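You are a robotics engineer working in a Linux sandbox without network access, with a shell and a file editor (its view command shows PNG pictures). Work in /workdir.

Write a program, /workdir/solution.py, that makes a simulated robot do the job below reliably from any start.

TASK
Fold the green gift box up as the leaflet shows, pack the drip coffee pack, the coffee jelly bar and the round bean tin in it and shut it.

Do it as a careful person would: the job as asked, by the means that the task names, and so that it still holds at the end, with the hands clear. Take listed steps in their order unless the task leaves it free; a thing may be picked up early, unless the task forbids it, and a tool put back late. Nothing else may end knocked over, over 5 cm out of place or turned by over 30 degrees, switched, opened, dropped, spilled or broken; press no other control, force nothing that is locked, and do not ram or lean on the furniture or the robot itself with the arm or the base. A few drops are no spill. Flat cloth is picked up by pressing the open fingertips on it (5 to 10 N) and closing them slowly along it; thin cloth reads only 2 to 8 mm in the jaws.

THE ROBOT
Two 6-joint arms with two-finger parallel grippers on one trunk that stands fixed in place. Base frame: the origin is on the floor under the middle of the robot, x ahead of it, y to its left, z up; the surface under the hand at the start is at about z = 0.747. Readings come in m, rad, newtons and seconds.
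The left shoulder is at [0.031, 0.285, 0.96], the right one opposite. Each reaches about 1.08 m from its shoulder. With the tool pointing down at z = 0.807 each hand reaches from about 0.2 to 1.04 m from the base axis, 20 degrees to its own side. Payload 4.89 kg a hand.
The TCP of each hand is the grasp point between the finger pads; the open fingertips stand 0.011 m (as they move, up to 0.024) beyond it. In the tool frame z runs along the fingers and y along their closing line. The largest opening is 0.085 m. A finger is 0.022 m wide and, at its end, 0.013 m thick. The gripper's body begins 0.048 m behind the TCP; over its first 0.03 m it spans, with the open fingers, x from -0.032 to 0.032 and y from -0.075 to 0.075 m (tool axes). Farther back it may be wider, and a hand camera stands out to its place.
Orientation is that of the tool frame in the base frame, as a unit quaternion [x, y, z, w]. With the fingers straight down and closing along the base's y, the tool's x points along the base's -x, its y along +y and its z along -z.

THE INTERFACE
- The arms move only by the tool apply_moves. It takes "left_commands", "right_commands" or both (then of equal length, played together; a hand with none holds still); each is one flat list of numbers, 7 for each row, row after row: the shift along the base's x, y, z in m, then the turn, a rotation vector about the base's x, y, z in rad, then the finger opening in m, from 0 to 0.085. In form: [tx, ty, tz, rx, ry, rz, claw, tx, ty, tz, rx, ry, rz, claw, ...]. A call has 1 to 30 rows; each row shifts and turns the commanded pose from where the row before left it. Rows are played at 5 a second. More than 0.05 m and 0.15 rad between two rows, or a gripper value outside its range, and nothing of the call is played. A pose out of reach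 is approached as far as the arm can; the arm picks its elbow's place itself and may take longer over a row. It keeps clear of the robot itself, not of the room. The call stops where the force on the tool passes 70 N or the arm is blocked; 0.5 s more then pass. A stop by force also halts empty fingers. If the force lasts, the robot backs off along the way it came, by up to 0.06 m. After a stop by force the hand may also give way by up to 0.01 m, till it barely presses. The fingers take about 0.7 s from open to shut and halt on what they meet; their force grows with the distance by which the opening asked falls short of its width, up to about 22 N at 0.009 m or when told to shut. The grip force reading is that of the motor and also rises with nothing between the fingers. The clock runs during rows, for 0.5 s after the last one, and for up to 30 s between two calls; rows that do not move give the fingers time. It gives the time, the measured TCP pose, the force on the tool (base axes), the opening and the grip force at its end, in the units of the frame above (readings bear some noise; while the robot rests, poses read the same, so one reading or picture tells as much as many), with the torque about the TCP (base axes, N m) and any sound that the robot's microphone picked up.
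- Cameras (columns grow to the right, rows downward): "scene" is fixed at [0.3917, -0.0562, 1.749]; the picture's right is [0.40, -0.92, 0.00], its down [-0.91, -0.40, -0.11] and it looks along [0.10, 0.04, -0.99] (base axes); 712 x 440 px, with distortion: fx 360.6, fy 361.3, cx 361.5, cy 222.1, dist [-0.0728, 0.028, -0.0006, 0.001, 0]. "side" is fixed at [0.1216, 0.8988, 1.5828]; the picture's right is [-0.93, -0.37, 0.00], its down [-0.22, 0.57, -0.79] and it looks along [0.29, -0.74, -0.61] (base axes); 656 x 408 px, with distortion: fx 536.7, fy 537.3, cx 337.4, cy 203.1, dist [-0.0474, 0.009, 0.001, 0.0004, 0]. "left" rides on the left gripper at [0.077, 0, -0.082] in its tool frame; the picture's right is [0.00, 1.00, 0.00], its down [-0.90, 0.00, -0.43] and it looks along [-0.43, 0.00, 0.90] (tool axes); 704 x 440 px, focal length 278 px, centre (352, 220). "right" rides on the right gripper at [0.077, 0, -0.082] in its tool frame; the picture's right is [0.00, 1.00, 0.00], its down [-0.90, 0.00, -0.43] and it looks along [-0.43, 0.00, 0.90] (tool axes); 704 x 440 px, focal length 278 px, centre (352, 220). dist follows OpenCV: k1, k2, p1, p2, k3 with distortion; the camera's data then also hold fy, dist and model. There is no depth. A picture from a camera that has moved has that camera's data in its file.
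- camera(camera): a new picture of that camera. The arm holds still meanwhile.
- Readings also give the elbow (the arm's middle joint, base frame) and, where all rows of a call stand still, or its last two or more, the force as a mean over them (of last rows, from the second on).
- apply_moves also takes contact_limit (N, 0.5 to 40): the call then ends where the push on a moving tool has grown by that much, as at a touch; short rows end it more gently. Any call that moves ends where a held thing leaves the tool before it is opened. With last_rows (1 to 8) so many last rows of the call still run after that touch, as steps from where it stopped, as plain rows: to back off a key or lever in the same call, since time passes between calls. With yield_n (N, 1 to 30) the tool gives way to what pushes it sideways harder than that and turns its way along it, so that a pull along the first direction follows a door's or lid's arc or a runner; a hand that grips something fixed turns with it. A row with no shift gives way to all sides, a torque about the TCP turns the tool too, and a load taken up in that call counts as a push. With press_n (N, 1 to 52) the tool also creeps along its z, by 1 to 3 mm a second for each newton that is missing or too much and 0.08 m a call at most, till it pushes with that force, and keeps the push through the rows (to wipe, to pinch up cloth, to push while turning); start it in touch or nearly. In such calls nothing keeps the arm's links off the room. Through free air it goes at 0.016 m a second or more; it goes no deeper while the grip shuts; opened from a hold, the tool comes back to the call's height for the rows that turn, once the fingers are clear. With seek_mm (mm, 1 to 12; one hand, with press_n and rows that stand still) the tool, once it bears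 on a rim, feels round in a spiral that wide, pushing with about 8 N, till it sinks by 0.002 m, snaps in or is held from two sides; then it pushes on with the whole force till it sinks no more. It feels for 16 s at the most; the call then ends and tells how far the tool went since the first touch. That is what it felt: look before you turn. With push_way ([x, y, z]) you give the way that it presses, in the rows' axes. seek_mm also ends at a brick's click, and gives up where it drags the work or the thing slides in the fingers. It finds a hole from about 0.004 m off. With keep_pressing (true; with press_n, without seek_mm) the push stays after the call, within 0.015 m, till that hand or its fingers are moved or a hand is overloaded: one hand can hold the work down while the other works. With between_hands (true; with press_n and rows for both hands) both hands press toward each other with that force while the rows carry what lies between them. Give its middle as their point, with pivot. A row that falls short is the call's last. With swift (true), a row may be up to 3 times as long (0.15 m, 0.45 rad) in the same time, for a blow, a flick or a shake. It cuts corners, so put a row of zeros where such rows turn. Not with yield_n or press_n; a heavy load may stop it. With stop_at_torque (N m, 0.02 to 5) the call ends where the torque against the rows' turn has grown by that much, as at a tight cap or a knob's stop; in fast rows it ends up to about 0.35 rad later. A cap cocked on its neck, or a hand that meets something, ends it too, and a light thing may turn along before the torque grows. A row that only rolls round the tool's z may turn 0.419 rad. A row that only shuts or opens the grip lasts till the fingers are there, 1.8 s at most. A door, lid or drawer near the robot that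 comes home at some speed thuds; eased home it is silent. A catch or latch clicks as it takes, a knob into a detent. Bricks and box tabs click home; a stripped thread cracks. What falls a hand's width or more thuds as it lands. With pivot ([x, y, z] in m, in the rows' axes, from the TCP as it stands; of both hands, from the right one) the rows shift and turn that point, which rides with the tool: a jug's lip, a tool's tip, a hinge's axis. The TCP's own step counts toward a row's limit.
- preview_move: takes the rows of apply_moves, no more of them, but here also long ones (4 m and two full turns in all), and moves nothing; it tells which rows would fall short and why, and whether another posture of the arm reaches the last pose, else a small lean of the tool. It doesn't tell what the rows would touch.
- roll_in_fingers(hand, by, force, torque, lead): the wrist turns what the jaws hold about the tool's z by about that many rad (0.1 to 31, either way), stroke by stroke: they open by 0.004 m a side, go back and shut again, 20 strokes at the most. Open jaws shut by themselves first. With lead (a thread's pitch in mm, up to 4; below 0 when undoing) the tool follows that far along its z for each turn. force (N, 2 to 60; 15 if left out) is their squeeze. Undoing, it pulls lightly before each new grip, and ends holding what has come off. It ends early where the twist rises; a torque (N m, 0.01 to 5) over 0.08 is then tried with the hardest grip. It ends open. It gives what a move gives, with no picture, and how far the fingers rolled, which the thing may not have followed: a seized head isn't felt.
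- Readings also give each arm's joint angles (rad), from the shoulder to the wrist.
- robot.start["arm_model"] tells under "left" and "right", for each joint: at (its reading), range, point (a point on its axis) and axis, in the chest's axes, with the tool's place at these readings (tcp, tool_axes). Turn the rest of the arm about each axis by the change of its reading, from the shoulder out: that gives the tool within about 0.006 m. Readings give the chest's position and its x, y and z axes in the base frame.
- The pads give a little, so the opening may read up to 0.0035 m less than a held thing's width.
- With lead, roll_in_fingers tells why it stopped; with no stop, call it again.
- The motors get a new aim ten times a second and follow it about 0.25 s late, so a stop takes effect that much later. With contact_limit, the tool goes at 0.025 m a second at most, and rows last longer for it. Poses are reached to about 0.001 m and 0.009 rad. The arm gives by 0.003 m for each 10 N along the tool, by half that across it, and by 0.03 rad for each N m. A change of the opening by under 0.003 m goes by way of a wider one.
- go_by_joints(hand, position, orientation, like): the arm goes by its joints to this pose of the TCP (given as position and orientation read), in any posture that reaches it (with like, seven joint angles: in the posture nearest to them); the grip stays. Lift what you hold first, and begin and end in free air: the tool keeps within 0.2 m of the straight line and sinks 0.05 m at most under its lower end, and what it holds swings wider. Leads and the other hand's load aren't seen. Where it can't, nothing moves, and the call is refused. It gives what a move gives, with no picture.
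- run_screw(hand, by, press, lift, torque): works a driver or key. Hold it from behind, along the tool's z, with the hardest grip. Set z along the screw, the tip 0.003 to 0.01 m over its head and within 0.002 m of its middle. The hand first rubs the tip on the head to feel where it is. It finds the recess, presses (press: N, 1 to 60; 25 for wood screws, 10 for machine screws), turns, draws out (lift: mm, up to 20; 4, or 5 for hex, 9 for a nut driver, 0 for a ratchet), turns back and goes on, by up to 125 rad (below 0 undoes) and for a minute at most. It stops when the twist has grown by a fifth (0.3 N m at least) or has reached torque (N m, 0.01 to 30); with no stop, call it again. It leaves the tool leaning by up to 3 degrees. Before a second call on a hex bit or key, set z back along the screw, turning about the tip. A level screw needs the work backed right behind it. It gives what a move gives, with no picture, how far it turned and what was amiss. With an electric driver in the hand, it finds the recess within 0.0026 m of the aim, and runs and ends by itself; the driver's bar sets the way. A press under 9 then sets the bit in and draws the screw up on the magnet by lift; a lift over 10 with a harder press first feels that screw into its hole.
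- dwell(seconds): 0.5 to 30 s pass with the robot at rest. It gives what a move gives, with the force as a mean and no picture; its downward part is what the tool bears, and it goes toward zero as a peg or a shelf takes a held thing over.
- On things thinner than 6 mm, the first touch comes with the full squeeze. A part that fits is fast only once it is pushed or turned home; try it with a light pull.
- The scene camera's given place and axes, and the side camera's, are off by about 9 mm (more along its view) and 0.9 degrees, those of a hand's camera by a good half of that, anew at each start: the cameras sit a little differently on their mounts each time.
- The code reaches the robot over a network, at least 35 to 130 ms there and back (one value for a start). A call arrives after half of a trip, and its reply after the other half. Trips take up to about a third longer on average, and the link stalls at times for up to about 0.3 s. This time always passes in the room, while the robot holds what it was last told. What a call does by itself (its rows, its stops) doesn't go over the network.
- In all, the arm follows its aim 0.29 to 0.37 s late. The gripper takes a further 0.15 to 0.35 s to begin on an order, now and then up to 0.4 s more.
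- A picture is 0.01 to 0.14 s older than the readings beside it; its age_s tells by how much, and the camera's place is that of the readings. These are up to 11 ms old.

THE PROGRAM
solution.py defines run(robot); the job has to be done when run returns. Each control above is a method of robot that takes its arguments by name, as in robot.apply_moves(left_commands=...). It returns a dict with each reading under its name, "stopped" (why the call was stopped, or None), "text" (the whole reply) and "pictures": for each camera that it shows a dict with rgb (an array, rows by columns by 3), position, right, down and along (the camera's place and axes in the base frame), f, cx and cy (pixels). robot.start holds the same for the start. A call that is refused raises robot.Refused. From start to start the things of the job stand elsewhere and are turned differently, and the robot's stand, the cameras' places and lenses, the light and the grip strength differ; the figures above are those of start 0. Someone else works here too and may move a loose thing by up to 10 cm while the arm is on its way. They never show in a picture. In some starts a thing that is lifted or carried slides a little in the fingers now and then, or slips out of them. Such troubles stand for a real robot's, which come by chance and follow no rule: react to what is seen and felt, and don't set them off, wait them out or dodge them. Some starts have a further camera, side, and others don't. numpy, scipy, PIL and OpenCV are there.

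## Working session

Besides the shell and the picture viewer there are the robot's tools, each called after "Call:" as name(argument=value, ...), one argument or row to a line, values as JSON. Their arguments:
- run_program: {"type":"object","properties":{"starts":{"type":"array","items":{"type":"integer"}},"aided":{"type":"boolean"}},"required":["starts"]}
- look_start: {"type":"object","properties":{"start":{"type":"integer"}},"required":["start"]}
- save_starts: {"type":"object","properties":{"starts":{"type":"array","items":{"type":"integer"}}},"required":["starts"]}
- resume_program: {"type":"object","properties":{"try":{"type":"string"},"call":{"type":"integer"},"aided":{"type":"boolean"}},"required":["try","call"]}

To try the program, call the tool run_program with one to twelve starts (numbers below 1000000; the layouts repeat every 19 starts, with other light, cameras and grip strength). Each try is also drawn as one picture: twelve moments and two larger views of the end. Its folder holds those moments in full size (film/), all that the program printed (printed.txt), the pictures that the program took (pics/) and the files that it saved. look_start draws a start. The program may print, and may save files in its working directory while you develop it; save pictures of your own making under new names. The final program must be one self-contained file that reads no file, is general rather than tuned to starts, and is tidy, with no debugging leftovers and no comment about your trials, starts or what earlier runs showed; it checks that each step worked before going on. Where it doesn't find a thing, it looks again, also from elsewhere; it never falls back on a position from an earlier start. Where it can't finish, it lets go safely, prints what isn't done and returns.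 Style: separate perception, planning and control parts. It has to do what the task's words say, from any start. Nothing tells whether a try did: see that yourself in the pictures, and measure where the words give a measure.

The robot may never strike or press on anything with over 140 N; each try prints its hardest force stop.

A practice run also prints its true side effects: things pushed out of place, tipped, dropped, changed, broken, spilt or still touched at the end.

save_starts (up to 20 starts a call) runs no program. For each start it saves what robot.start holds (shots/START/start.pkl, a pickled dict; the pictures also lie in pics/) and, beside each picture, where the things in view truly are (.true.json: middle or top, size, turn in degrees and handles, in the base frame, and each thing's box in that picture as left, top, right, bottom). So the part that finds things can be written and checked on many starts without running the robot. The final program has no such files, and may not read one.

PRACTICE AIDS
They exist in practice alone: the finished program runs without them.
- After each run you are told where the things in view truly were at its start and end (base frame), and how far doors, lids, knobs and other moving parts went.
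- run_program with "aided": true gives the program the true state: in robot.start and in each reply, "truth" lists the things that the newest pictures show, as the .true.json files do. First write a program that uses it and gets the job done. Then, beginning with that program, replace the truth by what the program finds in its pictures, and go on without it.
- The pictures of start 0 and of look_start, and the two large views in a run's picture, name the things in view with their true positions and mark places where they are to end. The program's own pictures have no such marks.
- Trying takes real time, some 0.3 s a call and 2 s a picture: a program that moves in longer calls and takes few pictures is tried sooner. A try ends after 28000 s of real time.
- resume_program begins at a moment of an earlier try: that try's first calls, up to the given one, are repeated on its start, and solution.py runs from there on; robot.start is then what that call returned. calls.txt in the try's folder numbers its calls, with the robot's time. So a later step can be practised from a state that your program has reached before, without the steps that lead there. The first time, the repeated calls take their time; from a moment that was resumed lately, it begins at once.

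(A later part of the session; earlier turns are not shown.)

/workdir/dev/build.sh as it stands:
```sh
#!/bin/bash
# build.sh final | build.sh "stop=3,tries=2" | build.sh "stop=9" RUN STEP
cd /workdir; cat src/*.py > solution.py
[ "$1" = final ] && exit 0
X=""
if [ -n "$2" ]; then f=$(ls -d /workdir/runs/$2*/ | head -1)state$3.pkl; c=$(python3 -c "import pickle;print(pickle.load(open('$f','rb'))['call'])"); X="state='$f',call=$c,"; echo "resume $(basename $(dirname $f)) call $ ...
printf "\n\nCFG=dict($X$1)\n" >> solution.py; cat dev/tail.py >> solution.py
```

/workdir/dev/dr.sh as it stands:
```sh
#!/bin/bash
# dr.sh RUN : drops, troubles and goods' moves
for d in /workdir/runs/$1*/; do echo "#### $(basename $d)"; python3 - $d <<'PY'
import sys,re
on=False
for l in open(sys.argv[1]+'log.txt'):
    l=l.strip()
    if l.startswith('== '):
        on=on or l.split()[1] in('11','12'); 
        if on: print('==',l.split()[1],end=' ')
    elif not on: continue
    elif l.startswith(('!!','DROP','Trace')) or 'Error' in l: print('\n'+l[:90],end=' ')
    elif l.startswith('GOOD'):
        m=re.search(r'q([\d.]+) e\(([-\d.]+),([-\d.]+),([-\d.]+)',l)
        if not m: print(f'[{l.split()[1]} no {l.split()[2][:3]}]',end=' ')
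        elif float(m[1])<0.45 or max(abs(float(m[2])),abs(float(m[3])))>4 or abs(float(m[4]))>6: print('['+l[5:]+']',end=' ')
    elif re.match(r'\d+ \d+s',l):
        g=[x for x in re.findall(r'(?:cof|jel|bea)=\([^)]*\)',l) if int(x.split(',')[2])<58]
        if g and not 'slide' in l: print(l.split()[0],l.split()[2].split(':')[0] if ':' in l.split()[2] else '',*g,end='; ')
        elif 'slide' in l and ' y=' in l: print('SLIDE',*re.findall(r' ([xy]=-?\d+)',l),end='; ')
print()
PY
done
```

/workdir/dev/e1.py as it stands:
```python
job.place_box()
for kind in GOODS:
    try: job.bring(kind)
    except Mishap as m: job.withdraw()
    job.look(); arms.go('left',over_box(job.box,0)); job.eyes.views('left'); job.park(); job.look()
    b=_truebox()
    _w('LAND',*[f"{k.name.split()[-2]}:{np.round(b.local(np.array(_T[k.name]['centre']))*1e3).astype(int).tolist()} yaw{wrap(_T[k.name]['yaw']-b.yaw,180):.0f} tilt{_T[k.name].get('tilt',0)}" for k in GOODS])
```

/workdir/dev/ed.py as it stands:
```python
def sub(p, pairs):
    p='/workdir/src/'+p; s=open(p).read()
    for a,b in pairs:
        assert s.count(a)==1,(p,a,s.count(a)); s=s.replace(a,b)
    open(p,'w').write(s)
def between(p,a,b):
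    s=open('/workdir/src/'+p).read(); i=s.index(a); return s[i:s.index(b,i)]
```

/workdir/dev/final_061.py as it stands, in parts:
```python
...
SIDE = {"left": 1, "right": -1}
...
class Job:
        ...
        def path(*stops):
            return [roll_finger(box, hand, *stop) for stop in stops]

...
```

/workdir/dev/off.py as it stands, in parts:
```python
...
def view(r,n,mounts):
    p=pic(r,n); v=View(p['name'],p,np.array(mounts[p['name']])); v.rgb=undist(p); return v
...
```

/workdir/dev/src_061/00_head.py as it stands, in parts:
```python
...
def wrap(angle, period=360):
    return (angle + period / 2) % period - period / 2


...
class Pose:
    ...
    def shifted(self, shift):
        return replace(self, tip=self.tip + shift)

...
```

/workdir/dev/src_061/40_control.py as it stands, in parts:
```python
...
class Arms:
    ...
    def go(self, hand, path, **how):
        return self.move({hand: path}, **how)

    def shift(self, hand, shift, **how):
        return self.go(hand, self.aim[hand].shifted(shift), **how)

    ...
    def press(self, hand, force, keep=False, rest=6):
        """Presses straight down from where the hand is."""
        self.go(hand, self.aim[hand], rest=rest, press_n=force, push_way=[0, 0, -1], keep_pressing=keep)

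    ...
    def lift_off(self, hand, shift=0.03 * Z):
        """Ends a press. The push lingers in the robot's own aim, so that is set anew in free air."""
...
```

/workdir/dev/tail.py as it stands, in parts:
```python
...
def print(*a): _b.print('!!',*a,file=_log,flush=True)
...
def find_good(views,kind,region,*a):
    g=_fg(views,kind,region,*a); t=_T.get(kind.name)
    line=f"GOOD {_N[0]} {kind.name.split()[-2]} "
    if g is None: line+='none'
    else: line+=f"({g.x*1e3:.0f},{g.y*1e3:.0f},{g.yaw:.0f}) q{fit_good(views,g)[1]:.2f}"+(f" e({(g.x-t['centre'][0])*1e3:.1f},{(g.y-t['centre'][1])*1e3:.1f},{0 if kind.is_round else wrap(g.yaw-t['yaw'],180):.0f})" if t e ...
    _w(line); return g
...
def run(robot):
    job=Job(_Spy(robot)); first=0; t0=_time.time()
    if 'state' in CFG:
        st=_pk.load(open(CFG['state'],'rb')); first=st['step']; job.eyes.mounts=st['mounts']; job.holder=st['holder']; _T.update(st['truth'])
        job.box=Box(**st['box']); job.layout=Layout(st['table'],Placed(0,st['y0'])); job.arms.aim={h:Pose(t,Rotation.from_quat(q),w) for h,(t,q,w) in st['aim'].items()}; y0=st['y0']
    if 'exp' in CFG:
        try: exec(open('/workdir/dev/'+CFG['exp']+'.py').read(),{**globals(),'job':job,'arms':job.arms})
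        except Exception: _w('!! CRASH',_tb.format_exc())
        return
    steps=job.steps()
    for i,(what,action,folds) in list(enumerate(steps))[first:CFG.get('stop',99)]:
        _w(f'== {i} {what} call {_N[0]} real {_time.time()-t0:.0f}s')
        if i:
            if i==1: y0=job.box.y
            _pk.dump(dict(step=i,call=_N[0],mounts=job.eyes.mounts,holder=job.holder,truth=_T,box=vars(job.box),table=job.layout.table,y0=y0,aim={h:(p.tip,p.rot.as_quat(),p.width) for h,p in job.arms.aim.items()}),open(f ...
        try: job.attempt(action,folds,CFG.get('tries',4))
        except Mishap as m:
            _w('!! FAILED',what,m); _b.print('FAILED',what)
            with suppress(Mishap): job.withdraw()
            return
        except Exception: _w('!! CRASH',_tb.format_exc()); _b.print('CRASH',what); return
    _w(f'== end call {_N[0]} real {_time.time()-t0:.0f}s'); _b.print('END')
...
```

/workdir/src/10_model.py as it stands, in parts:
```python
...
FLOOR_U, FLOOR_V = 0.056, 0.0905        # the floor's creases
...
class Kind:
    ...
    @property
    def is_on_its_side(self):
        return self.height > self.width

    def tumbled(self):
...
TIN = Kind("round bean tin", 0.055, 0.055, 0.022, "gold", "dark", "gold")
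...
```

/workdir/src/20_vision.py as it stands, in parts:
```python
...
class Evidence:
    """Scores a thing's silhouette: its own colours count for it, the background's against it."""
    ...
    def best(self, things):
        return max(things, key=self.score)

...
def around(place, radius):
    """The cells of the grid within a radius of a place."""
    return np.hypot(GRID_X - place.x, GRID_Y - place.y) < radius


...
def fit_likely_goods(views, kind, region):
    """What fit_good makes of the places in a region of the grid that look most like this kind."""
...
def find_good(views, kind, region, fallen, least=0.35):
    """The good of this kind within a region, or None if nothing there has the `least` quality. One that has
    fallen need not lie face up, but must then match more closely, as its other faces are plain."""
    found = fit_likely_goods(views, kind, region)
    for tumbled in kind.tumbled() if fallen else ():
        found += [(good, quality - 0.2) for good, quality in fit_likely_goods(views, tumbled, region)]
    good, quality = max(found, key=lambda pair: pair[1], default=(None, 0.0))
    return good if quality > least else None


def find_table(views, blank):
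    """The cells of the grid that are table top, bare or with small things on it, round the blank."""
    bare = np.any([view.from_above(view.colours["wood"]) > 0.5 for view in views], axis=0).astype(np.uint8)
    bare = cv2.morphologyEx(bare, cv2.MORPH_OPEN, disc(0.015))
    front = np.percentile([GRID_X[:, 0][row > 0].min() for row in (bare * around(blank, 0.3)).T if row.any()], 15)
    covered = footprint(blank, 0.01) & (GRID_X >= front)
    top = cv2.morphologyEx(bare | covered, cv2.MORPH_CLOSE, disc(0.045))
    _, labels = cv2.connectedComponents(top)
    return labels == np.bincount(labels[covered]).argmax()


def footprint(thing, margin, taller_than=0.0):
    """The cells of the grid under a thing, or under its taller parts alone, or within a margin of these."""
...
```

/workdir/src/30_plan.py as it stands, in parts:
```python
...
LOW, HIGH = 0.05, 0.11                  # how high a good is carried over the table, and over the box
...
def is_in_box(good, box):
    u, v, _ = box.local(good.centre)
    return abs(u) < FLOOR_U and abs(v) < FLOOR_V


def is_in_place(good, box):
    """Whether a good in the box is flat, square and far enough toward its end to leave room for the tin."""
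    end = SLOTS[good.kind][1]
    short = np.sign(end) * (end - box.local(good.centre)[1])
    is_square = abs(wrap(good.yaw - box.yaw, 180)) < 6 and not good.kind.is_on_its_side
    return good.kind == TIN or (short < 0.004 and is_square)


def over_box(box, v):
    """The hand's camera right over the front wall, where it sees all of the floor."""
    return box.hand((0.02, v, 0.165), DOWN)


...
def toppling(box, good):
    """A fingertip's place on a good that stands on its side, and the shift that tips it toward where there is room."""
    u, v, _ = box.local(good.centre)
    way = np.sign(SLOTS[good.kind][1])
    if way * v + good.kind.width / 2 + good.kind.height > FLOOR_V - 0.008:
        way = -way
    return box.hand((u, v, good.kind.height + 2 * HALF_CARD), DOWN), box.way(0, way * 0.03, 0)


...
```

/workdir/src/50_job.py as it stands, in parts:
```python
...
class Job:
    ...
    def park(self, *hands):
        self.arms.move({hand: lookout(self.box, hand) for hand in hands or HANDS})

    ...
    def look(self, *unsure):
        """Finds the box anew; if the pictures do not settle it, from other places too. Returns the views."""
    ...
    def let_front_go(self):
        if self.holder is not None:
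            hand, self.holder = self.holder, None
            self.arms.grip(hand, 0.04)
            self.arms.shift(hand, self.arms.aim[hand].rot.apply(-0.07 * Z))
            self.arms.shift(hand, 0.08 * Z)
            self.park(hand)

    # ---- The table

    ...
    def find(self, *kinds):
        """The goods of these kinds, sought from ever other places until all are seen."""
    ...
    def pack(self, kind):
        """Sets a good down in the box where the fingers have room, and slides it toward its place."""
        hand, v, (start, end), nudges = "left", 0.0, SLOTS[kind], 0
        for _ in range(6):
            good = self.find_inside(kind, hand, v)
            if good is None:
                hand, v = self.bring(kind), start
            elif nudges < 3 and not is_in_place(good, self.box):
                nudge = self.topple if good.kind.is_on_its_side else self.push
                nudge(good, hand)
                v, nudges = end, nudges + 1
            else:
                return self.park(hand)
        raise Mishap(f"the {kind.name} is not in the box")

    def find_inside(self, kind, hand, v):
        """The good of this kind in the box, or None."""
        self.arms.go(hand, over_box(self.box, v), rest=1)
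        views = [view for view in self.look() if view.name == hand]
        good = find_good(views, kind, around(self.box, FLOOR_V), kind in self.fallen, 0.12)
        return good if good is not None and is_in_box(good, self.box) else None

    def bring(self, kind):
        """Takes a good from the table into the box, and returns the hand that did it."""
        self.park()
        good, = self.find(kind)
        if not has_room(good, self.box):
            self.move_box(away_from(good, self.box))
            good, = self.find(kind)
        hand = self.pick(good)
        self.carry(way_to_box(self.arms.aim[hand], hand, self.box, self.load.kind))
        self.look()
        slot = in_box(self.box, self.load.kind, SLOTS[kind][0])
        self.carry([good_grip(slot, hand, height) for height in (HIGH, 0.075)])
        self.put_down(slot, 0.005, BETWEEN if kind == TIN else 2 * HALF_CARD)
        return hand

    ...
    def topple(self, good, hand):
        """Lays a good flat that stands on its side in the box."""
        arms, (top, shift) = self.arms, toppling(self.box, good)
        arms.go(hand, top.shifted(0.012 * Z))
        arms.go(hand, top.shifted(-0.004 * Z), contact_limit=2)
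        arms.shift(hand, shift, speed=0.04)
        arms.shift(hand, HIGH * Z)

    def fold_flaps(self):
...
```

```bash
cd /workdir; cat > /tmp/e.py <<'E'
import sys; sys.path.insert(0,'/workdir/dev')
from ed import sub, between
sub('20_vision.py',[('''        found += [(good, quality - 0.2) for good, quality in fit_likely_goods(views, tumbled, region)]
''','''        found += [(good, quality - 0.2) for good, quality in fit_likely_goods(views, tumbled, region)
                  if region[footprint(good, 0)].mean() > 0.7]
'''),
('''    fallen need not lie face up, but must then match more closely, as its other faces are plain."""''',
'''    fallen need not lie face up; its other faces are plain, so it must then match better and be well inside."""''')])
E
python3 /tmp/e.py
sed -i 's/else: line+=f"({g.x\*1e3:.0f},{g.y\*1e3:.0f},{g.yaw:.0f}) q/else: line+=f"({g.x*1e3:.0f},{g.y*1e3:.0f},{g.yaw:.0f}){'"'"' SIDE'"'"' if g.kind.is_on_its_side else '"'"''"'"'} q/' dev/tail.py; grep -c "' SIDE'" dev/tail.py
dev/build.sh "tries=4,drop=dict(coffee=0.095,jelly=0.06,bean=0.095)" 058_start160 11
```

```text
1
resume 058_start160 call 319
```

Call:
resume_program(
  try="058_start160",
  call=319,
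  aided=true,
)

```text
start 160: the program ran to its end; ended at 743 s after 211 calls; force stops 0; side effects: none; picture: runs/065_start160/film.png
truly, at the start (base frame, m): green gift box middle [0.707, 0.159, 0.748], turned -61.0 degrees; drip coffee pack middle [0.71, 0.468, 0.758], turned -36.0 degrees; green gift box inside top [0.71, 0.161, 0.749], turned -61.0 degrees; coffee jelly bar middle [0.882, 0.33, 0.759], turned -61.0 degrees; round bean tin middle [0.702, -0.23, 0.758], turned -28.0 degrees; green gift box right front ear middle [0.687, 0.018, 0.748], turned to -0.0 degrees (shut 90.0, open 0.0); green gift box front wall middle [0.63, 0.116, 0.748], turned to 0.0 degrees (shut 90.0, open 0.0); green gift box right outer wall middle [0.767, 0.052, 0.748], turned to -0.0 degrees (shut 90.0, open 0.0); green gift box right wall top middle [0.784, 0.022, 0.748], turned to -0.0 degrees (shut 90.0, open 0.0); green gift box left inner wall middle [0.613, 0.326, 0.748], turned to -0.0 degrees (shut 90.0, open 0.0); green gift box right inner wall middle [0.8, -0.007, 0.748], turned to -0.0 degrees (shut 90.0, open 0.0); green gift box left wall top middle [0.63, 0.296, 0.748], turned to -0.0 degrees (shut 90.0, open 0.0); green gift box left back ear middle [0.726, 0.3, 0.748], turned to 0.0 degrees (shut 90.0, open 0.0); green gift box left outer wall middle [0.646, 0.267, 0.748], turned to 0.0 degrees (shut 90.0, open 0.0); green gift box left lid wing middle [0.808, 0.339, 0.748], turned to 0.0 degrees (shut 90.0, open 0.0); green gift box left front ear middle [0.576, 0.216, 0.748], turned to 0.0 degrees (shut 90.0, open 0.0)
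truly, at the end (base frame, m): green gift box middle [0.621, -0.318, 0.748], turned -91.0 degrees; drip coffee pack middle [0.617, -0.268, 0.76], turned -1.0 degrees; green gift box inside top [0.625, -0.318, 0.749], turned -91.0 degrees; coffee jelly bar middle [0.613, -0.26, 0.781], turned -2.0 degrees; round bean tin middle [0.707, -0.275, 0.758], turned -28.0 degrees; slotted drain cover middle [0.7, -0.6, 0.879], turned -90.0 degrees; strainer basket middle [0.7, -0.6, 0.852], turned -90.0 degrees; green gift box right lid wing middle [0.684, -0.425, 0.868], turned to -0.9 degrees (shut 90.0, open 0.0); green gift box left lid wing middle [0.687, -0.212, 0.868], turned to 0.3 degrees (shut 90.0, open 0.0); green gift box tuck flap middle [0.692, -0.319, 0.95], turned to 0.2 degrees (shut 90.0, open 0.0); green gift box left wall top middle [0.622, -0.229, 0.812], turned to 89.1 degrees (shut 90.0, open 0.0); green gift box right wall top middle [0.619, -0.406, 0.812], turned to 89.0 degrees (shut 90.0, open 0.0); green gift box left outer wall middle [0.622, -0.226, 0.78], turned to 89.6 degrees (shut 90.0, open 0.0); green gift box right outer wall middle [0.619, -0.409, 0.78], turned to 89.6 degrees (shut 90.0, open 0.0); green gift box left inner wall middle [0.622, -0.232, 0.781], turned to 90.2 degrees (shut 90.0, open 0.0); green gift box right inner wall middle [0.62, -0.403, 0.781], turned to 90.3 degrees (shut 90.0, open 0.0)
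truly, parts that move: green gift box right front ear turns from 90 (shut) to 0 (open) degrees: -0 at the start, -0 to 89.5 on the way, 89.5 at the end; green gift box front wall turns from 90 (shut) to 0 (open) degrees: 0 at the start, 0 to 91.2 on the way, 91 at the end; green gift box right outer wall turns from 90 (shut) to 0 (open) degrees: -0 at the start, -0 to 89.6 on the way, 89.6 at the end; green gift box right wall top turns from 90 (shut) to 0 (open) degrees: -0 at the start, -0 to 89 on the way, 89 at the end; green gift box left inner wall turns from 90 (shut) to 0 (open) degrees: -0 at the start, -0 to 90.3 on the way, 90.2 at the end; green gift box right inner wall turns from 90 (shut) to 0 (open) degrees: -0 at the start, -0 to 90.4 on the way, 90.3 at the end; green gift box left wall top turns from 90 (shut) to 0 (open) degrees: -0 at the start, -0 to 89.1 on the way, 89.1 at the end; green gift box left back ear turns from 90 (shut) to 0 (open) degrees: 0 at the start, 0 to 89.5 on the way, 89.5 at the end
FAILED pack the coffee jelly bar
```

```bash
cd /workdir; dev/dr.sh 065 | cut -c1-700
```

```text
#### 065_start160
== 11 == 12 320 find_inside cof=(710,468,11,-36,0) jel=(843,476,10,0,0) bea=(699,-275,11,-27,0); [323 no cof] [331 coffee (715,466,-36) q0.91 e(4.7,-2.4,-0)] 
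DROP coffee 0.095 row 4 0.081 340 carry cof=(594,218,11,-6,180); 
!! Trouble: the drip coffee pack is not in the fingers. [354 no cof] SLIDE y=17; 383 pick cof=(607,249,11,-6,180); [384 coffee (618,261,-4) q0.74 e(5.2,-2.8,2)] 385 pick cof=(620,280,11,-5,180); 399 put_down cof=(607,30,13,1,180); 409 push cof=(606,66,13,0,180); == 13 [419 no jel] 430 pick jel=(842,472,10,-1,0); 
DROP jelly 0.06 row 5 0.047 436 carry jel=(599,71,34,-4,0); 
!! Trouble: the coffee jelly bar is not in the fingers. [450 no jel] [454 jelly (602,59,-1) SIDE q0.78 e(2.8,-11.6,3)] 460 hold_front cof=(609,65,13,-1,180) jel=(602,70,34,-4,1); SLIDE y=-150; [476 jelly (615,-106,-1) q0.67 e(5.2,-11.7,2)] [478 no jel] 
!! Trouble: the coffee jelly bar is not where it was. [490 no jel] [494 jelly (613,-106,-1) q0.62 e(3.0,-11.8,2)] 500 hold_front cof=(610,-102,14,-1,178) jel=(605,-94,35,-1,2); SLIDE y=-317; [516 jelly (621,-275,-2) q0.51 e(7.7,-14.5,0)] [518 no jel] 
!! Trouble: the coffee jelly bar is not where it was. 
!! Trouble: a pose was out of reach. 
!! FAILED pack the coffee jelly bar it failed at every try 
```

```bash
cd /workdir; cat > /tmp/e.py <<'E'
import sys; sys.path.insert(0,'/workdir/dev')
from ed import sub, between
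sub('50_job.py',[('''            if good is None:
                hand, v = self.bring(kind), start
''','''            if good is None:
                self.park()
                good, = self.find(kind)
                if is_in_box(good, self.box):       # it lies on another good, which leaves the lid room enough
                    return
                hand, v = self.bring(good), start
'''),
('''                return self.park(hand)
''','''                self.park(hand)
                return
'''),
('''    def bring(self, kind):
        """Takes a good from the table into the box, and returns the hand that did it."""
        self.park()
        good, = self.find(kind)
''','''    def bring(self, good):
        """Takes a good from the table into the box, and returns the hand that did it."""
        kind = good.kind
'''),
])
E
python3 /tmp/e.py; sed -i 's/try: job.bring(kind)/try: job.park(); job.bring(job.find(kind)[0])/' dev/e1.py
cat > dev/end.py <<'E'
import sys,glob,re
for d in sorted(glob.glob(f'/workdir/runs/{sys.argv[1]}*/')):
    last={}
    for l in open(d+'log.txt'):
        if re.match(r'\s+\d+ \d+s',l): last.update(re.findall(r' (\w+)=(\S+)',l))
    print('END',*[f'{k}={last.get(k)}' for k in('x','y','yaw','cof','jel','bea','lid','tu','lw','rw')])
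E
dev/build.sh "tries=4,drop=dict(coffee=0.065,jelly=0.06,bean=0.095)" 058_start160 11
```

```text
resume 058_start160 call 319
```

Call:
resume_program(
  try="058_start160",
  call=319,
  aided=true,
)

```text
start 160: the program ran to its end; ended at 752 s after 189 calls; force stops 0; side effects: none; picture: runs/066_start160/film.png
truly, at the start (base frame, m): green gift box middle [0.707, 0.159, 0.748], turned -61.0 degrees; drip coffee pack middle [0.71, 0.468, 0.758], turned -36.0 degrees; green gift box inside top [0.71, 0.161, 0.749], turned -61.0 degrees; coffee jelly bar middle [0.882, 0.33, 0.759], turned -61.0 degrees; round bean tin middle [0.702, -0.23, 0.758], turned -28.0 degrees; green gift box right front ear middle [0.687, 0.018, 0.748], turned to -0.0 degrees (shut 90.0, open 0.0); green gift box front wall middle [0.63, 0.116, 0.748], turned to 0.0 degrees (shut 90.0, open 0.0); green gift box right outer wall middle [0.767, 0.052, 0.748], turned to -0.0 degrees (shut 90.0, open 0.0); green gift box right wall top middle [0.784, 0.022, 0.748], turned to -0.0 degrees (shut 90.0, open 0.0); green gift box left inner wall middle [0.613, 0.326, 0.748], turned to -0.0 degrees (shut 90.0, open 0.0); green gift box right inner wall middle [0.8, -0.007, 0.748], turned to -0.0 degrees (shut 90.0, open 0.0); green gift box left wall top middle [0.63, 0.296, 0.748], turned to -0.0 degrees (shut 90.0, open 0.0); green gift box left back ear middle [0.726, 0.3, 0.748], turned to 0.0 degrees (shut 90.0, open 0.0); green gift box left outer wall middle [0.646, 0.267, 0.748], turned to 0.0 degrees (shut 90.0, open 0.0); green gift box left lid wing middle [0.808, 0.339, 0.748], turned to 0.0 degrees (shut 90.0, open 0.0); green gift box left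 front ear middle [0.576, 0.216, 0.748], turned to 0.0 degrees (shut 90.0, open 0.0)
truly, at the end (base frame, m): green gift box middle [0.607, 0.071, 0.748], turned -93.0 degrees; drip coffee pack middle [0.601, 0.124, 0.76], turned -2.0 degrees; coffee jelly bar middle [0.604, 0.127, 0.781], turned -4.0 degrees; round bean tin middle [0.606, 0.06, 0.76], turned -25.0 degrees; green gift box right wall top middle [0.602, -0.018, 0.812], turned to 89.0 degrees (shut 90.0, open 0.0); green gift box left wall top middle [0.613, 0.16, 0.812], turned to 89.1 degrees (shut 90.0, open 0.0); green gift box right lid wing middle [0.603, -0.012, 0.789], turned to 89.0 degrees (shut 90.0, open 0.0); green gift box left lid wing middle [0.612, 0.154, 0.789], turned to 89.0 degrees (shut 90.0, open 0.0); green gift box right outer wall middle [0.602, -0.02, 0.78], turned to 89.6 degrees (shut 90.0, open 0.0); green gift box left outer wall middle [0.613, 0.162, 0.78], turned to 89.6 degrees (shut 90.0, open 0.0); green gift box right inner wall middle [0.603, -0.015, 0.781], turned to 90.3 degrees (shut 90.0, open 0.0); green gift box left inner wall middle [0.612, 0.157, 0.781], turned to 90.2 degrees (shut 90.0, open 0.0); green gift box left front ear middle [0.581, 0.161, 0.779], turned to 89.5 degrees (shut 90.0, open 0.0); green gift box right front ear middle [0.571, -0.016, 0.779], turned to 89.5 degrees (shut 90.0, open 0.0); green gift box lid middle [0.609, 0.071, 0.813], turned to 89.6 degrees (shut 90.0, open 0.0); green gift box tuck flap middle [0.554, 0.074, 0.784], turned to 89.8 degrees (shut 90.0, open 0.0)
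truly, parts that move: green gift box right front ear turns from 90 (shut) to 0 (open) degrees: -0 at the start, -0 to 89.5 on the way, 89.5 at the end; green gift box front wall turns from 90 (shut) to 0 (open) degrees: 0 at the start, 0 to 89 on the way, 88.8 at the end; green gift box right outer wall turns from 90 (shut) to 0 (open) degrees: -0 at the start, -0 to 89.6 on the way, 89.6 at the end; green gift box right wall top turns from 90 (shut) to 0 (open) degrees: -0 at the start, -0 to 89 on the way, 89 at the end; green gift box left inner wall turns from 90 (shut) to 0 (open) degrees: -0 at the start, -0 to 90.3 on the way, 90.2 at the end; green gift box right inner wall turns from 90 (shut) to 0 (open) degrees: -0 at the start, -0 to 90.4 on the way, 90.3 at the end; green gift box left wall top turns from 90 (shut) to 0 (open) degrees: -0 at the start, -0 to 89.1 on the way, 89.1 at the end; green gift box left back ear turns from 90 (shut) to 0 (open) degrees: 0 at the start, 0 to 89.5 on the way, 89.5 at the end
END
```

```bash
cd /workdir; dev/dr.sh 066 | cut -c1-600; python3 dev/end.py 066
```

```text
#### 066_start160
== 11 == 12 320 find_inside cof=(710,468,11,-36,0) jel=(843,476,10,0,0) bea=(699,-275,11,-27,0); [323 no cof] [331 coffee (715,465,-36) q0.91 e(4.8,-2.6,-0)] 334 pick cof=(711,470,11,-36,0); 
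DROP coffee 0.065 row 5 0.046 340 carry cof=(595,81,13,-6,180); 
!! Trouble: the drip coffee pack is not in the fingers. 357 push cof=(596,121,13,2,180); == 13 [367 no jel] 
DROP jelly 0.06 row 5 0.047 384 carry jel=(599,125,34,0,0); 
!! Trouble: the coffee jelly bar is not in the fingers. [398 no jel] [402 jelly (603,117,8) q0.45 e(3.9,-7.8,8)] == 14 [406 no bea] 419 carry bea=(593,-172,12,-26,1); 
DROP bean 0.095 row 4 0.079 423 carry bea=(594,-170,11,-21,0); 
!! Trouble: the round bean tin is not in the fingers. [437 no bea] 448 pick bea=(594,-167,11,-21,0); 455 put_down bea=(605,57,26,-21,0); 456 put_down bea=(605,57,13,-22,0); == 15 470 fold_wings cof=(594,122,13,0,180) jel=(598,126,34,-2,0) bea=(602,59,13,-24,0); 472 fold_wings cof=(596,123,16,0,179) jel=(599,126,37,-2,1) bea=(603,59,15,-24,1); 474 fold_wings cof=(598,122,14,-1,179) jel=(602,126,35,-3,1) bea=(605,59,14,-24,1); 475 fold_wings bea=(605,57,13,-24,0); 483 clamp_lid cof=(603,122,14,-2,179) jel=(606,126,36,-4,1) bea=(608,58,14,-26,1); 494 fold_tuck cof=(601,122,13,-2,180) jel=(605,125
END x=607 y=70 yaw=-4 cof=(601,124,13,-2,180) jel=(604,127,34,-4,0) bea=(606,60,13,-25,0) lid=90 tu=90 lw=89 rw=89
```

```bash
cd /workdir; sed -i "s/if g and not 'slide' in l:/if g and 'slide' not in l and not re.search('fold_|clamp|shut',l):/" dev/dr.sh; dev/build.sh "tries=4,drop=dict(coffee=0.057,jelly=0.072,bean=0.065)" 058_start160 11
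```

```text
resume 058_start160 call 319
```

Call:
resume_program(
  try="058_start160",
  call=319,
  aided=true,
)

```text
start 160: the program ran to its end; ended at 657 s after 148 calls; force stops 0; side effects: none; picture: runs/067_start160/film.png
truly, at the start (base frame, m): green gift box middle [0.707, 0.159, 0.748], turned -61.0 degrees; drip coffee pack middle [0.71, 0.468, 0.758], turned -36.0 degrees; green gift box inside top [0.71, 0.161, 0.749], turned -61.0 degrees; coffee jelly bar middle [0.882, 0.33, 0.759], turned -61.0 degrees; round bean tin middle [0.702, -0.23, 0.758], turned -28.0 degrees; green gift box right front ear middle [0.687, 0.018, 0.748], turned to -0.0 degrees (shut 90.0, open 0.0); green gift box front wall middle [0.63, 0.116, 0.748], turned to 0.0 degrees (shut 90.0, open 0.0); green gift box right outer wall middle [0.767, 0.052, 0.748], turned to -0.0 degrees (shut 90.0, open 0.0); green gift box right wall top middle [0.784, 0.022, 0.748], turned to -0.0 degrees (shut 90.0, open 0.0); green gift box left inner wall middle [0.613, 0.326, 0.748], turned to -0.0 degrees (shut 90.0, open 0.0); green gift box right inner wall middle [0.8, -0.007, 0.748], turned to -0.0 degrees (shut 90.0, open 0.0); green gift box left wall top middle [0.63, 0.296, 0.748], turned to -0.0 degrees (shut 90.0, open 0.0); green gift box left back ear middle [0.726, 0.3, 0.748], turned to 0.0 degrees (shut 90.0, open 0.0); green gift box left outer wall middle [0.646, 0.267, 0.748], turned to 0.0 degrees (shut 90.0, open 0.0); green gift box left lid wing middle [0.808, 0.339, 0.748], turned to 0.0 degrees (shut 90.0, open 0.0); green gift box left front ear middle [0.576, 0.216, 0.748], turned to 0.0 degrees (shut 90.0, open 0.0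)
truly, at the end (base frame, m): green gift box middle [0.604, 0.063, 0.748], turned -90.0 degrees; drip coffee pack middle [0.6, 0.098, 0.775], turned 3.0 degrees; green gift box inside top [0.608, 0.063, 0.749], turned -90.0 degrees; coffee jelly bar middle [0.6, 0.128, 0.759], turned 0.0 degrees; round bean tin middle [0.699, -0.275, 0.758], turned -27.0 degrees; green gift box left lid wing middle [0.669, 0.17, 0.868], turned to 0.3 degrees (shut 90.0, open 0.0); green gift box right lid wing middle [0.67, -0.043, 0.868], turned to -0.9 degrees (shut 90.0, open 0.0); green gift box tuck flap middle [0.676, 0.063, 0.95], turned to 0.2 degrees (shut 90.0, open 0.0); green gift box left wall top middle [0.604, 0.152, 0.812], turned to 89.6 degrees (shut 90.0, open 0.0); green gift box right wall top middle [0.604, -0.026, 0.812], turned to 89.0 degrees (shut 90.0, open 0.0); green gift box left outer wall middle [0.604, 0.154, 0.78], turned to 89.6 degrees (shut 90.0, open 0.0); green gift box right outer wall middle [0.604, -0.028, 0.78], turned to 89.6 degrees (shut 90.0, open 0.0); green gift box left inner wall middle [0.604, 0.149, 0.781], turned to 90.0 degrees (shut 90.0, open 0.0); green gift box left back ear middle [0.638, 0.152, 0.78], turned to 89.5 degrees (shut 90.0, open 0.0); green gift box right inner wall middle [0.604, -0.023, 0.781], turned to 90.4 degrees (shut 90.0, open 0.0); green gift box left front ear middle [0.573, 0.152, 0.779], turned to 89.5 degrees (shut 90.0, open 0.0)
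truly, parts that move: green gift box right front ear turns from 90 (shut) to 0 (open) degrees: -0 at the start, -0 to 89.5 on the way, 89.5 at the end; green gift box front wall turns from 90 (shut) to 0 (open) degrees: 0 at the start, 0 to 89 on the way, 89 at the end; green gift box right outer wall turns from 90 (shut) to 0 (open) degrees: -0 at the start, -0 to 89.6 on the way, 89.6 at the end; green gift box right wall top turns from 90 (shut) to 0 (open) degrees: -0 at the start, -0 to 89 on the way, 89 at the end; green gift box left inner wall turns from 90 (shut) to 0 (open) degrees: -0 at the start, -0 to 90.3 on the way, 90 at the end; green gift box right inner wall turns from 90 (shut) to 0 (open) degrees: -0 at the start, -0 to 90.4 on the way, 90.4 at the end; green gift box left wall top turns from 90 (shut) to 0 (open) degrees: -0 at the start, -0 to 89.7 on the way, 89.6 at the end; green gift box left back ear turns from 90 (shut) to 0 (open) degrees: 0 at the start, 0 to 89.5 on the way, 89.5 at the end
FAILED pack the coffee jelly bar
```

```bash
cd /workdir; dev/dr.sh 067 | cut -c1-500 | tail -n +3; python3 dev/end.py 067
```

```text
DROP coffee 0.057 row 5 0.046 340 carry cof=(599,115,28,1,90); 
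!! Trouble: the drip coffee pack is not in the fingers. [354 coffee (603,130,2) q0.58 e(3.5,15.2,0)] == 13 [359 no jel] 366 pick jel=(855,506,10,0,0); 368 pick jel=(868,539,10,0,0); 
DROP jelly 0.072 row 5 0.047 381 carry cof=(600,103,28,3,90) jel=(600,133,12,0,0); 
!! Trouble: the coffee jelly bar is not in the fingers. [395 jelly (602,137,4) q0.13 e(2.0,4.4,4)] 396 push cof=(600,98,28,3,90) jel=(600,128,12,0,0); [402 no jel] [406 no jel] [410 no jel] [414 no jel] [418 no jel] 
!! Trouble: not seen: coffee jelly bar. [426 no jel] [430 no jel] [434 no jel] [438 no jel] [442 no jel] 
!! Trouble: not seen: coffee jelly bar. [450 no jel] [454 no jel] [458 no jel] [462 no jel] [466 no jel] 
!! Trouble: not seen: coffee jelly bar. 
!! FAILED pack the coffee jelly bar it failed at every try 
END x=605 y=63 yaw=0 cof=(600,98,28,3,90) jel=(600,128,12,0,0) bea=(699,-275,11,-27,0) lid=-1 tu=0 lw=0 rw=-1
```

```bash
cd /workdir; cat > /tmp/e.py <<'E'
import sys; sys.path.insert(0,'/workdir/dev')
from ed import sub, between
sub('20_vision.py',[(between('20_vision.py','''    found = fit_likely_goods(views, kind, region)''','def find_table'),
'''    good, quality = max(fit_likely_goods(views, kind, region), key=lambda pair: pair[1], default=(None, 0.0))
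    goods = [good] if quality > least else []
    for tumbled in kind.tumbled() if fallen else ():
        goods += [good for good, quality in fit_likely_goods(views, tumbled, region)
                  if quality > least + 0.15 and region[footprint(good, 0)].mean() > 0.7]
    return Evidence(views, {kind.mark, kind.body}, ("wood", "card")).best(goods) if goods else None


''')])
sub('50_job.py',[(between('50_job.py','''        """The good of this kind in the box, or None."""''','        return good if good is not None and is_in_box'),
'''        """The good of this kind in the box, or None. It takes two views to tell how a fallen one lies."""
        views, fallen = [], kind in self.fallen
        for place in (-0.05, 0.05) if fallen else (v,):
            self.arms.go(hand, over_box(self.box, place), rest=1)
            views += [view for view in self.look() if view.name == hand]
        good = find_good(views, kind, around(self.box, FLOOR_V), fallen, 0.12)
''')])
E
python3 /tmp/e.py; dev/build.sh "tries=4,drop=dict(coffee=0.057,jelly=0.072,bean=0.065)" 058_start160 11
```

```text
resume 058_start160 call 319
```

Call:
resume_program(
  try="058_start160",
  call=319,
  aided=true,
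)

```text
start 160: the program ran to its end; ended at 832 s after 250 calls; force stops 0; side effects: none; picture: runs/068_start160/film.png
truly, at the start (base frame, m): green gift box middle [0.707, 0.159, 0.748], turned -61.0 degrees; drip coffee pack middle [0.71, 0.468, 0.758], turned -36.0 degrees; green gift box inside top [0.71, 0.161, 0.749], turned -61.0 degrees; coffee jelly bar middle [0.882, 0.33, 0.759], turned -61.0 degrees; round bean tin middle [0.702, -0.23, 0.758], turned -28.0 degrees; green gift box right front ear middle [0.687, 0.018, 0.748], turned to -0.0 degrees (shut 90.0, open 0.0); green gift box front wall middle [0.63, 0.116, 0.748], turned to 0.0 degrees (shut 90.0, open 0.0); green gift box right outer wall middle [0.767, 0.052, 0.748], turned to -0.0 degrees (shut 90.0, open 0.0); green gift box right wall top middle [0.784, 0.022, 0.748], turned to -0.0 degrees (shut 90.0, open 0.0); green gift box left inner wall middle [0.613, 0.326, 0.748], turned to -0.0 degrees (shut 90.0, open 0.0); green gift box right inner wall middle [0.8, -0.007, 0.748], turned to -0.0 degrees (shut 90.0, open 0.0); green gift box left wall top middle [0.63, 0.296, 0.748], turned to -0.0 degrees (shut 90.0, open 0.0); green gift box left back ear middle [0.726, 0.3, 0.748], turned to 0.0 degrees (shut 90.0, open 0.0); green gift box left outer wall middle [0.646, 0.267, 0.748], turned to 0.0 degrees (shut 90.0, open 0.0); green gift box left lid wing middle [0.808, 0.339, 0.748], turned to 0.0 degrees (shut 90.0, open 0.0); green gift box left front ear middle [0.576, 0.216, 0.748], turned to 0.0 degrees (shut 90.0, open 0.0)
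truly, at the end (base frame, m): green gift box middle [0.592, 0.07, 0.748], turned -93.0 degrees; drip coffee pack middle [0.591, 0.123, 0.76], turned -6.0 degrees; green gift box inside top [0.596, 0.07, 0.749], turned -93.0 degrees; coffee jelly bar middle [0.588, 0.138, 0.787], turned -7.0 degrees; round bean tin middle [0.587, 0.03, 0.76], turned 24.0 degrees; green gift box left wall top middle [0.596, 0.158, 0.812], turned to 89.2 degrees (shut 90.0, open 0.0); green gift box right wall top middle [0.588, -0.019, 0.812], turned to 89.0 degrees (shut 90.0, open 0.0); green gift box left lid wing middle [0.594, 0.153, 0.789], turned to 89.0 degrees (shut 90.0, open 0.0); green gift box right lid wing middle [0.586, -0.013, 0.789], turned to 89.0 degrees (shut 90.0, open 0.0); green gift box left outer wall middle [0.596, 0.161, 0.78], turned to 89.6 degrees (shut 90.0, open 0.0); green gift box right outer wall middle [0.588, -0.021, 0.78], turned to 89.6 degrees (shut 90.0, open 0.0); green gift box left front ear middle [0.561, 0.16, 0.781], turned to 89.5 degrees (shut 90.0, open 0.0); green gift box left inner wall middle [0.595, 0.156, 0.781], turned to 90.1 degrees (shut 90.0, open 0.0); green gift box right inner wall middle [0.588, -0.016, 0.781], turned to 90.4 degrees (shut 90.0, open 0.0); green gift box right front ear middle [0.553, -0.017, 0.781], turned to 89.5 degrees (shut 90.0, open 0.0); green gift box lid middle [0.591, 0.07, 0.813], turned to 87.7 degrees (shut 90.0, open 0.0)
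truly, parts that move: green gift box right front ear turns from 90 (shut) to 0 (open) degrees: -0 at the start, -0 to 89.6 on the way, 89.5 at the end; green gift box front wall turns from 90 (shut) to 0 (open) degrees: 0 at the start, 0 to 89 on the way, 83.9 at the end; green gift box right outer wall turns from 90 (shut) to 0 (open) degrees: -0 at the start, -0 to 89.6 on the way, 89.6 at the end; green gift box right wall top turns from 90 (shut) to 0 (open) degrees: -0 at the start, -0 to 89 on the way, 89 at the end; green gift box left inner wall turns from 90 (shut) to 0 (open) degrees: -0 at the start, -0 to 90.3 on the way, 90.1 at the end; green gift box right inner wall turns from 90 (shut) to 0 (open) degrees: -0 at the start, -0 to 90.4 on the way, 90.4 at the end; green gift box left wall top turns from 90 (shut) to 0 (open) degrees: -0 at the start, -0 to 89.4 on the way, 89.2 at the end; green gift box left back ear turns from 90 (shut) to 0 (open) degrees: 0 at the start, 0 to 89.5 on the way, 89.5 at the end
END
```

```bash
cd /workdir; dev/dr.sh 068 | cut -c1-500 | tail -n +3; python3 dev/end.py 068
```

```text
DROP coffee 0.057 row 5 0.046 340 carry cof=(598,116,28,1,90); 
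!! Trouble: the drip coffee pack is not in the fingers. [358 coffee (600,116,0) SIDE q0.40 e(2.1,0.3,-0)] [370 coffee (600,117,2) SIDE q0.43 e(2.0,1.0,0)] 373 topple cof=(599,100,30,1,122); 374 topple cof=(599,78,13,1,180); 385 push cof=(599,119,13,-1,180); == 13 [399 no jel] 
DROP jelly 0.072 row 5 0.047 416 carry jel=(596,132,40,-2,90); 
!! Trouble: the coffee jelly bar is not in the fingers. [434 jelly (598,141,-1) q0.50 e(2.1,8.8,1)] 435 push cof=(598,116,13,-1,180); 436 push jel=(597,130,40,-2,90); [445 jelly (599,138,2) q0.38 e(2.1,7.9,4)] [456 jelly (601,137,0) q0.42 e(3.9,6.9,2)] 457 push cof=(600,115,13,-2,180); [467 jelly (601,136,0) q0.41 e(3.1,7.5,2)] == 14 [472 no bea] 
DROP bean 0.065 row 5 0.044 489 carry bea=(603,23,13,27,180); 
!! Trouble: the round bean tin is not in the fingers. == 15 == 16 
!! Trouble: the lid is not shut with its tuck flap inside. == end 
END x=592 y=69 yaw=-3 cof=(591,123,13,-6,180) jel=(589,139,40,-7,90) bea=(587,30,13,24,180) lid=88 tu=91 lw=89 rw=89
```

```bash
cd /workdir; grep -A1 " topple:" runs/068_start160/log.txt | grep -v "^--\|find_inside" | cut -c1-150; grep "shut_lid" runs/068_start160/log.txt | cut -c1-170
```

```text
  359 538s topple:1590<pack:1546 L[0,0,0]w0.0 
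  360 540s topple:1591<pack:1546 L[0,0,2]w0.0 
  361 541s topple:1592<pack:1546 L[0,0,0]w0.0 
  362 543s topple:1593<pack:1546 L[0,0,1]w0.0 
  371 550s topple:1590<pack:1546 L[0,0,0]w0.0 
  372 552s topple:1591<pack:1546 L[1,0,1]w0.0 
  373 554s topple:1592<pack:1546 L[-4,-2,8]w0.0 cof=(599,100,30,1,122)
  374 555s topple:1593<pack:1546 L[1,0,0]w0.0 cof=(599,78,13,1,180)
  545 777s shut_lid:1684 R[7,-3,26]w49.1 tu=98 fr=84 lid=66 jel=(600,133,48,-9,91)
  546 779s shut_lid:1684 R[7,-1,20]w64.1 x=600 y=67 rw=89 lw=89 tu=100 ba=91 cof=(598,120,14,-7,179) jel=(592,136,50,-8,91) bea=(593,28,14,22,179)
  547 788s shut_lid:1685  cof=(600,121,13,-7,179) jel=(592,137,49,-10,91)
  548 789s shut_lid:1686 R[0,0,0]w43.1 x=584 y=69 tu=82 lid=44 cof=(585,122,13,-7,180) jel=(582,138,40,-10,90) bea=(577,30,13,22,180)
  549 790s shut_lid:1686 R[0,0,0]w45.0 
  550 793s park:1152<shut_lid:1687 L[0,0,0]w85.2 R[-1,0,0]w84.9 
  551 797s shut_lid:1688  
LOOK 554 look:1170<shut_lid:1690 ag0.98 d0.3 e(-0.5,-0.3,0.2) rw=87/88 lw=88/88 tu=80/82 lb=99/89 lid=45/44
  559 806s shut_lid:1681 R[0,0,1]w84.9 
  560 807s shut_lid:1682 R[0,0,0]w84.9 
  561 810s shut_lid:1683 R[-1,0,1]w45.0 x=594 yaw=-1 tu=94 cof=(592,124,13,-4,180) jel=(589,139,40,-7,90) bea=(589,31,13,26,180)
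  562 816s shut_lid:1684 R[0,1,2]w45.0 x=592 yaw=-3 tu=91 lid=88 cof=(591,123,13,-6,180) bea=(587,30,13,24,180)
  563 824s shut_lid:1685  
  564 825s shut_lid:1686 R[0,0,0]w45.0 
  565 828s park:1152<shut_lid:1687 L[-1,0,0]w85.2 R[-2,0,0]w84.9 
  566 832s shut_lid:1688  
LOOK 569 look:1170<shut_lid:1690 ag0.91 d0.3 e(2.5,-0.2,-0.0) rw=88/89 lw=88/89 tu=88/91 lb=99/89 lid=96/88
```

```bash
cd /workdir; cat > /tmp/e.py <<'E'
import sys; sys.path.insert(0,'/workdir/dev')
from ed import sub, between
sub('50_job.py',[('''        arms.go(hand, top.shifted(-0.004 * Z), contact_limit=2)
        arms.shift(hand, shift, speed=0.04)
        arms.shift(hand, HIGH * Z)
''','''        arms.go(hand, top.shifted(0.002 * Z), speed=0.05)
        arms.press(hand, 4)
        arms.shift(hand, shift, speed=0.04, press_n=4, push_way=[0, 0, -1])
        arms.lift_off(hand, HIGH * Z)
''')])
E
python3 /tmp/e.py; dev/build.sh "tries=4,drop=dict(coffee=0.057,jelly=0.03,bean=0.035)" 058_start160 11
```

```text
resume 058_start160 call 319
```

Call:
resume_program(
  try="058_start160",
  call=319,
  aided=true,
)

```text
start 160: the program ran to its end; ended at 784 s after 231 calls; force stops 0; side effects: none; picture: runs/069_start160/film.png
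truly, at the start (base frame, m): green gift box middle [0.707, 0.159, 0.748], turned -61.0 degrees; drip coffee pack middle [0.71, 0.468, 0.758], turned -36.0 degrees; green gift box inside top [0.71, 0.161, 0.749], turned -61.0 degrees; coffee jelly bar middle [0.882, 0.33, 0.759], turned -61.0 degrees; round bean tin middle [0.702, -0.23, 0.758], turned -28.0 degrees; green gift box right front ear middle [0.687, 0.018, 0.748], turned to -0.0 degrees (shut 90.0, open 0.0); green gift box front wall middle [0.63, 0.116, 0.748], turned to 0.0 degrees (shut 90.0, open 0.0); green gift box right outer wall middle [0.767, 0.052, 0.748], turned to -0.0 degrees (shut 90.0, open 0.0); green gift box right wall top middle [0.784, 0.022, 0.748], turned to -0.0 degrees (shut 90.0, open 0.0); green gift box left inner wall middle [0.613, 0.326, 0.748], turned to -0.0 degrees (shut 90.0, open 0.0); green gift box right inner wall middle [0.8, -0.007, 0.748], turned to -0.0 degrees (shut 90.0, open 0.0); green gift box left wall top middle [0.63, 0.296, 0.748], turned to -0.0 degrees (shut 90.0, open 0.0); green gift box left back ear middle [0.726, 0.3, 0.748], turned to 0.0 degrees (shut 90.0, open 0.0); green gift box left outer wall middle [0.646, 0.267, 0.748], turned to 0.0 degrees (shut 90.0, open 0.0); green gift box left lid wing middle [0.808, 0.339, 0.748], turned to 0.0 degrees (shut 90.0, open 0.0); green gift box left front ear middle [0.576, 0.216, 0.748], turned to 0.0 degrees (shut 90.0, open 0.0)
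truly, at the end (base frame, m): green gift box middle [0.609, 0.034, 0.748], turned -92.0 degrees; drip coffee pack middle [0.605, 0.081, 0.76], turned -3.0 degrees; coffee jelly bar middle [0.605, 0.041, 0.765], turned -3.0 degrees; round bean tin middle [0.606, -0.002, 0.76], turned -27.0 degrees; green gift box left wall top middle [0.612, 0.123, 0.812], turned to 89.1 degrees (shut 90.0, open 0.0); green gift box right wall top middle [0.605, -0.055, 0.812], turned to 89.0 degrees (shut 90.0, open 0.0); green gift box left lid wing middle [0.612, 0.117, 0.789], turned to 89.0 degrees (shut 90.0, open 0.0); green gift box right lid wing middle [0.605, -0.049, 0.789], turned to 89.0 degrees (shut 90.0, open 0.0); green gift box left outer wall middle [0.612, 0.125, 0.78], turned to 89.6 degrees (shut 90.0, open 0.0); green gift box right outer wall middle [0.605, -0.057, 0.78], turned to 89.6 degrees (shut 90.0, open 0.0); green gift box left inner wall middle [0.612, 0.12, 0.781], turned to 90.2 degrees (shut 90.0, open 0.0); green gift box right inner wall middle [0.606, -0.052, 0.781], turned to 90.3 degrees (shut 90.0, open 0.0); green gift box left front ear middle [0.581, 0.124, 0.779], turned to 89.5 degrees (shut 90.0, open 0.0); green gift box lid middle [0.61, 0.034, 0.813], turned to 88.6 degrees (shut 90.0, open 0.0); green gift box tuck flap middle [0.555, 0.036, 0.786], turned to 90.9 degrees (shut 90.0, open 0.0); green gift box front wall middle [0.553, 0.036, 0.78], turned to 89.7 degrees (shut 90.0, open 0.0)
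truly, parts that move: green gift box right front ear turns from 90 (shut) to 0 (open) degrees: -0 at the start, -0 to 89.5 on the way, 89.5 at the end; green gift box front wall turns from 90 (shut) to 0 (open) degrees: 0 at the start, 0 to 89.9 on the way, 89.7 at the end; green gift box right outer wall turns from 90 (shut) to 0 (open) degrees: -0 at the start, -0 to 89.6 on the way, 89.6 at the end; green gift box right wall top turns from 90 (shut) to 0 (open) degrees: -0 at the start, -0 to 89 on the way, 89 at the end; green gift box left inner wall turns from 90 (shut) to 0 (open) degrees: -0 at the start, -0 to 90.3 on the way, 90.2 at the end; green gift box right inner wall turns from 90 (shut) to 0 (open) degrees: -0 at the start, -0 to 90.4 on the way, 90.3 at the end; green gift box left wall top turns from 90 (shut) to 0 (open) degrees: -0 at the start, -0 to 89.1 on the way, 89.1 at the end; green gift box left back ear turns from 90 (shut) to 0 (open) degrees: 0 at the start, 0 to 89.5 on the way, 89.5 at the end
END
```

```bash
cd /workdir; dev/dr.sh 069 | cut -c1-500 | tail -n +3; python3 dev/end.py 069
```

```text
DROP coffee 0.057 row 5 0.046 340 carry cof=(599,116,13,0,0); 
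!! Trouble: the drip coffee pack is not in the fingers. [358 coffee (601,116,2) q0.41 e(1.9,0.3,2)] == 13 [363 no jel] 370 pick jel=(855,506,10,0,0); [371 jelly (861,518,0) q0.88 e(-1.2,-7.0,0)] 372 pick jel=(868,539,10,0,0); 
DROP jelly 0.03 row 6 0.013 385 carry jel=(601,76,18,0,90); 
!! Trouble: the coffee jelly bar is not in the fingers. [403 jelly (602,77,0) SIDE q0.35 e(1.3,0.6,0)] 407 topple cof=(599,88,13,0,0) jel=(601,48,18,0,90); 421 topple cof=(600,59,13,0,0) jel=(601,19,18,0,90); 435 topple cof=(600,30,13,0,0) jel=(601,-10,18,0,90); [445 jelly (603,-8,1) SIDE q0.42 e(2.1,0.7,1)] == 14 [450 no bea] [454 bean (694,-275,4) q0.56 e(-5.5,-0.5,0)] 461 pick bea=(699,-273,11,-27,0); 
DROP bean 0.035 row 6 0.009 467 carry bea=(604,-52,13,-25,0); 
!! Trouble: the round bean tin is not in the fingers. == 15 SLIDE y=31; == 16 == end 
END x=608 y=33 yaw=-2 cof=(605,81,13,-3,0) jel=(606,40,18,-2,90) bea=(606,-3,13,-26,0) lid=88 tu=91 lw=89 rw=89
```

```bash
cd /workdir; cat > /tmp/e.py <<'E'
import sys; sys.path.insert(0,'/workdir/dev')
from ed import sub, between
sub('10_model.py',[('''    def is_on_its_side(self):
        return self.height > self.width
''','''    def is_tall(self):
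        return self.height > 2 * self.width
''')])
sub('30_plan.py',[('''    """Whether a good in the box is flat, square and far enough toward its end to leave room for the tin."""''','''    """Whether a good in the box is low, square and far enough toward its end to leave room for the tin."""'''),
('''    is_square = abs(wrap(good.yaw - box.yaw, 180)) < 6 and not good.kind.is_on_its_side
    return good.kind == TIN or (short < 0.004 and is_square)''','''    return good.kind == TIN or (not good.kind.is_tall and short < 0.004 and abs(wrap(good.yaw - box.yaw, 180)) < 6)'''),
("A fingertip's place on a good that stands on its side, and","A fingertip's place on top of a tall good, and")])
sub('50_job.py',[('good.kind.is_on_its_side','good.kind.is_tall'),('"""Lays a good flat that stands on its side in the box."""','"""Lays a good flat that stands tall in the box, where a push would lean it on the wall."""')])
E
python3 /tmp/e.py; sed -i 's/g.kind.is_on_its_side/g.kind.height>g.kind.width/' dev/tail.py; dev/build.sh "tries=4,drop=dict(coffee=0.06,jelly=0.03)" 058_start160 11
```

```text
resume 058_start160 call 319
```

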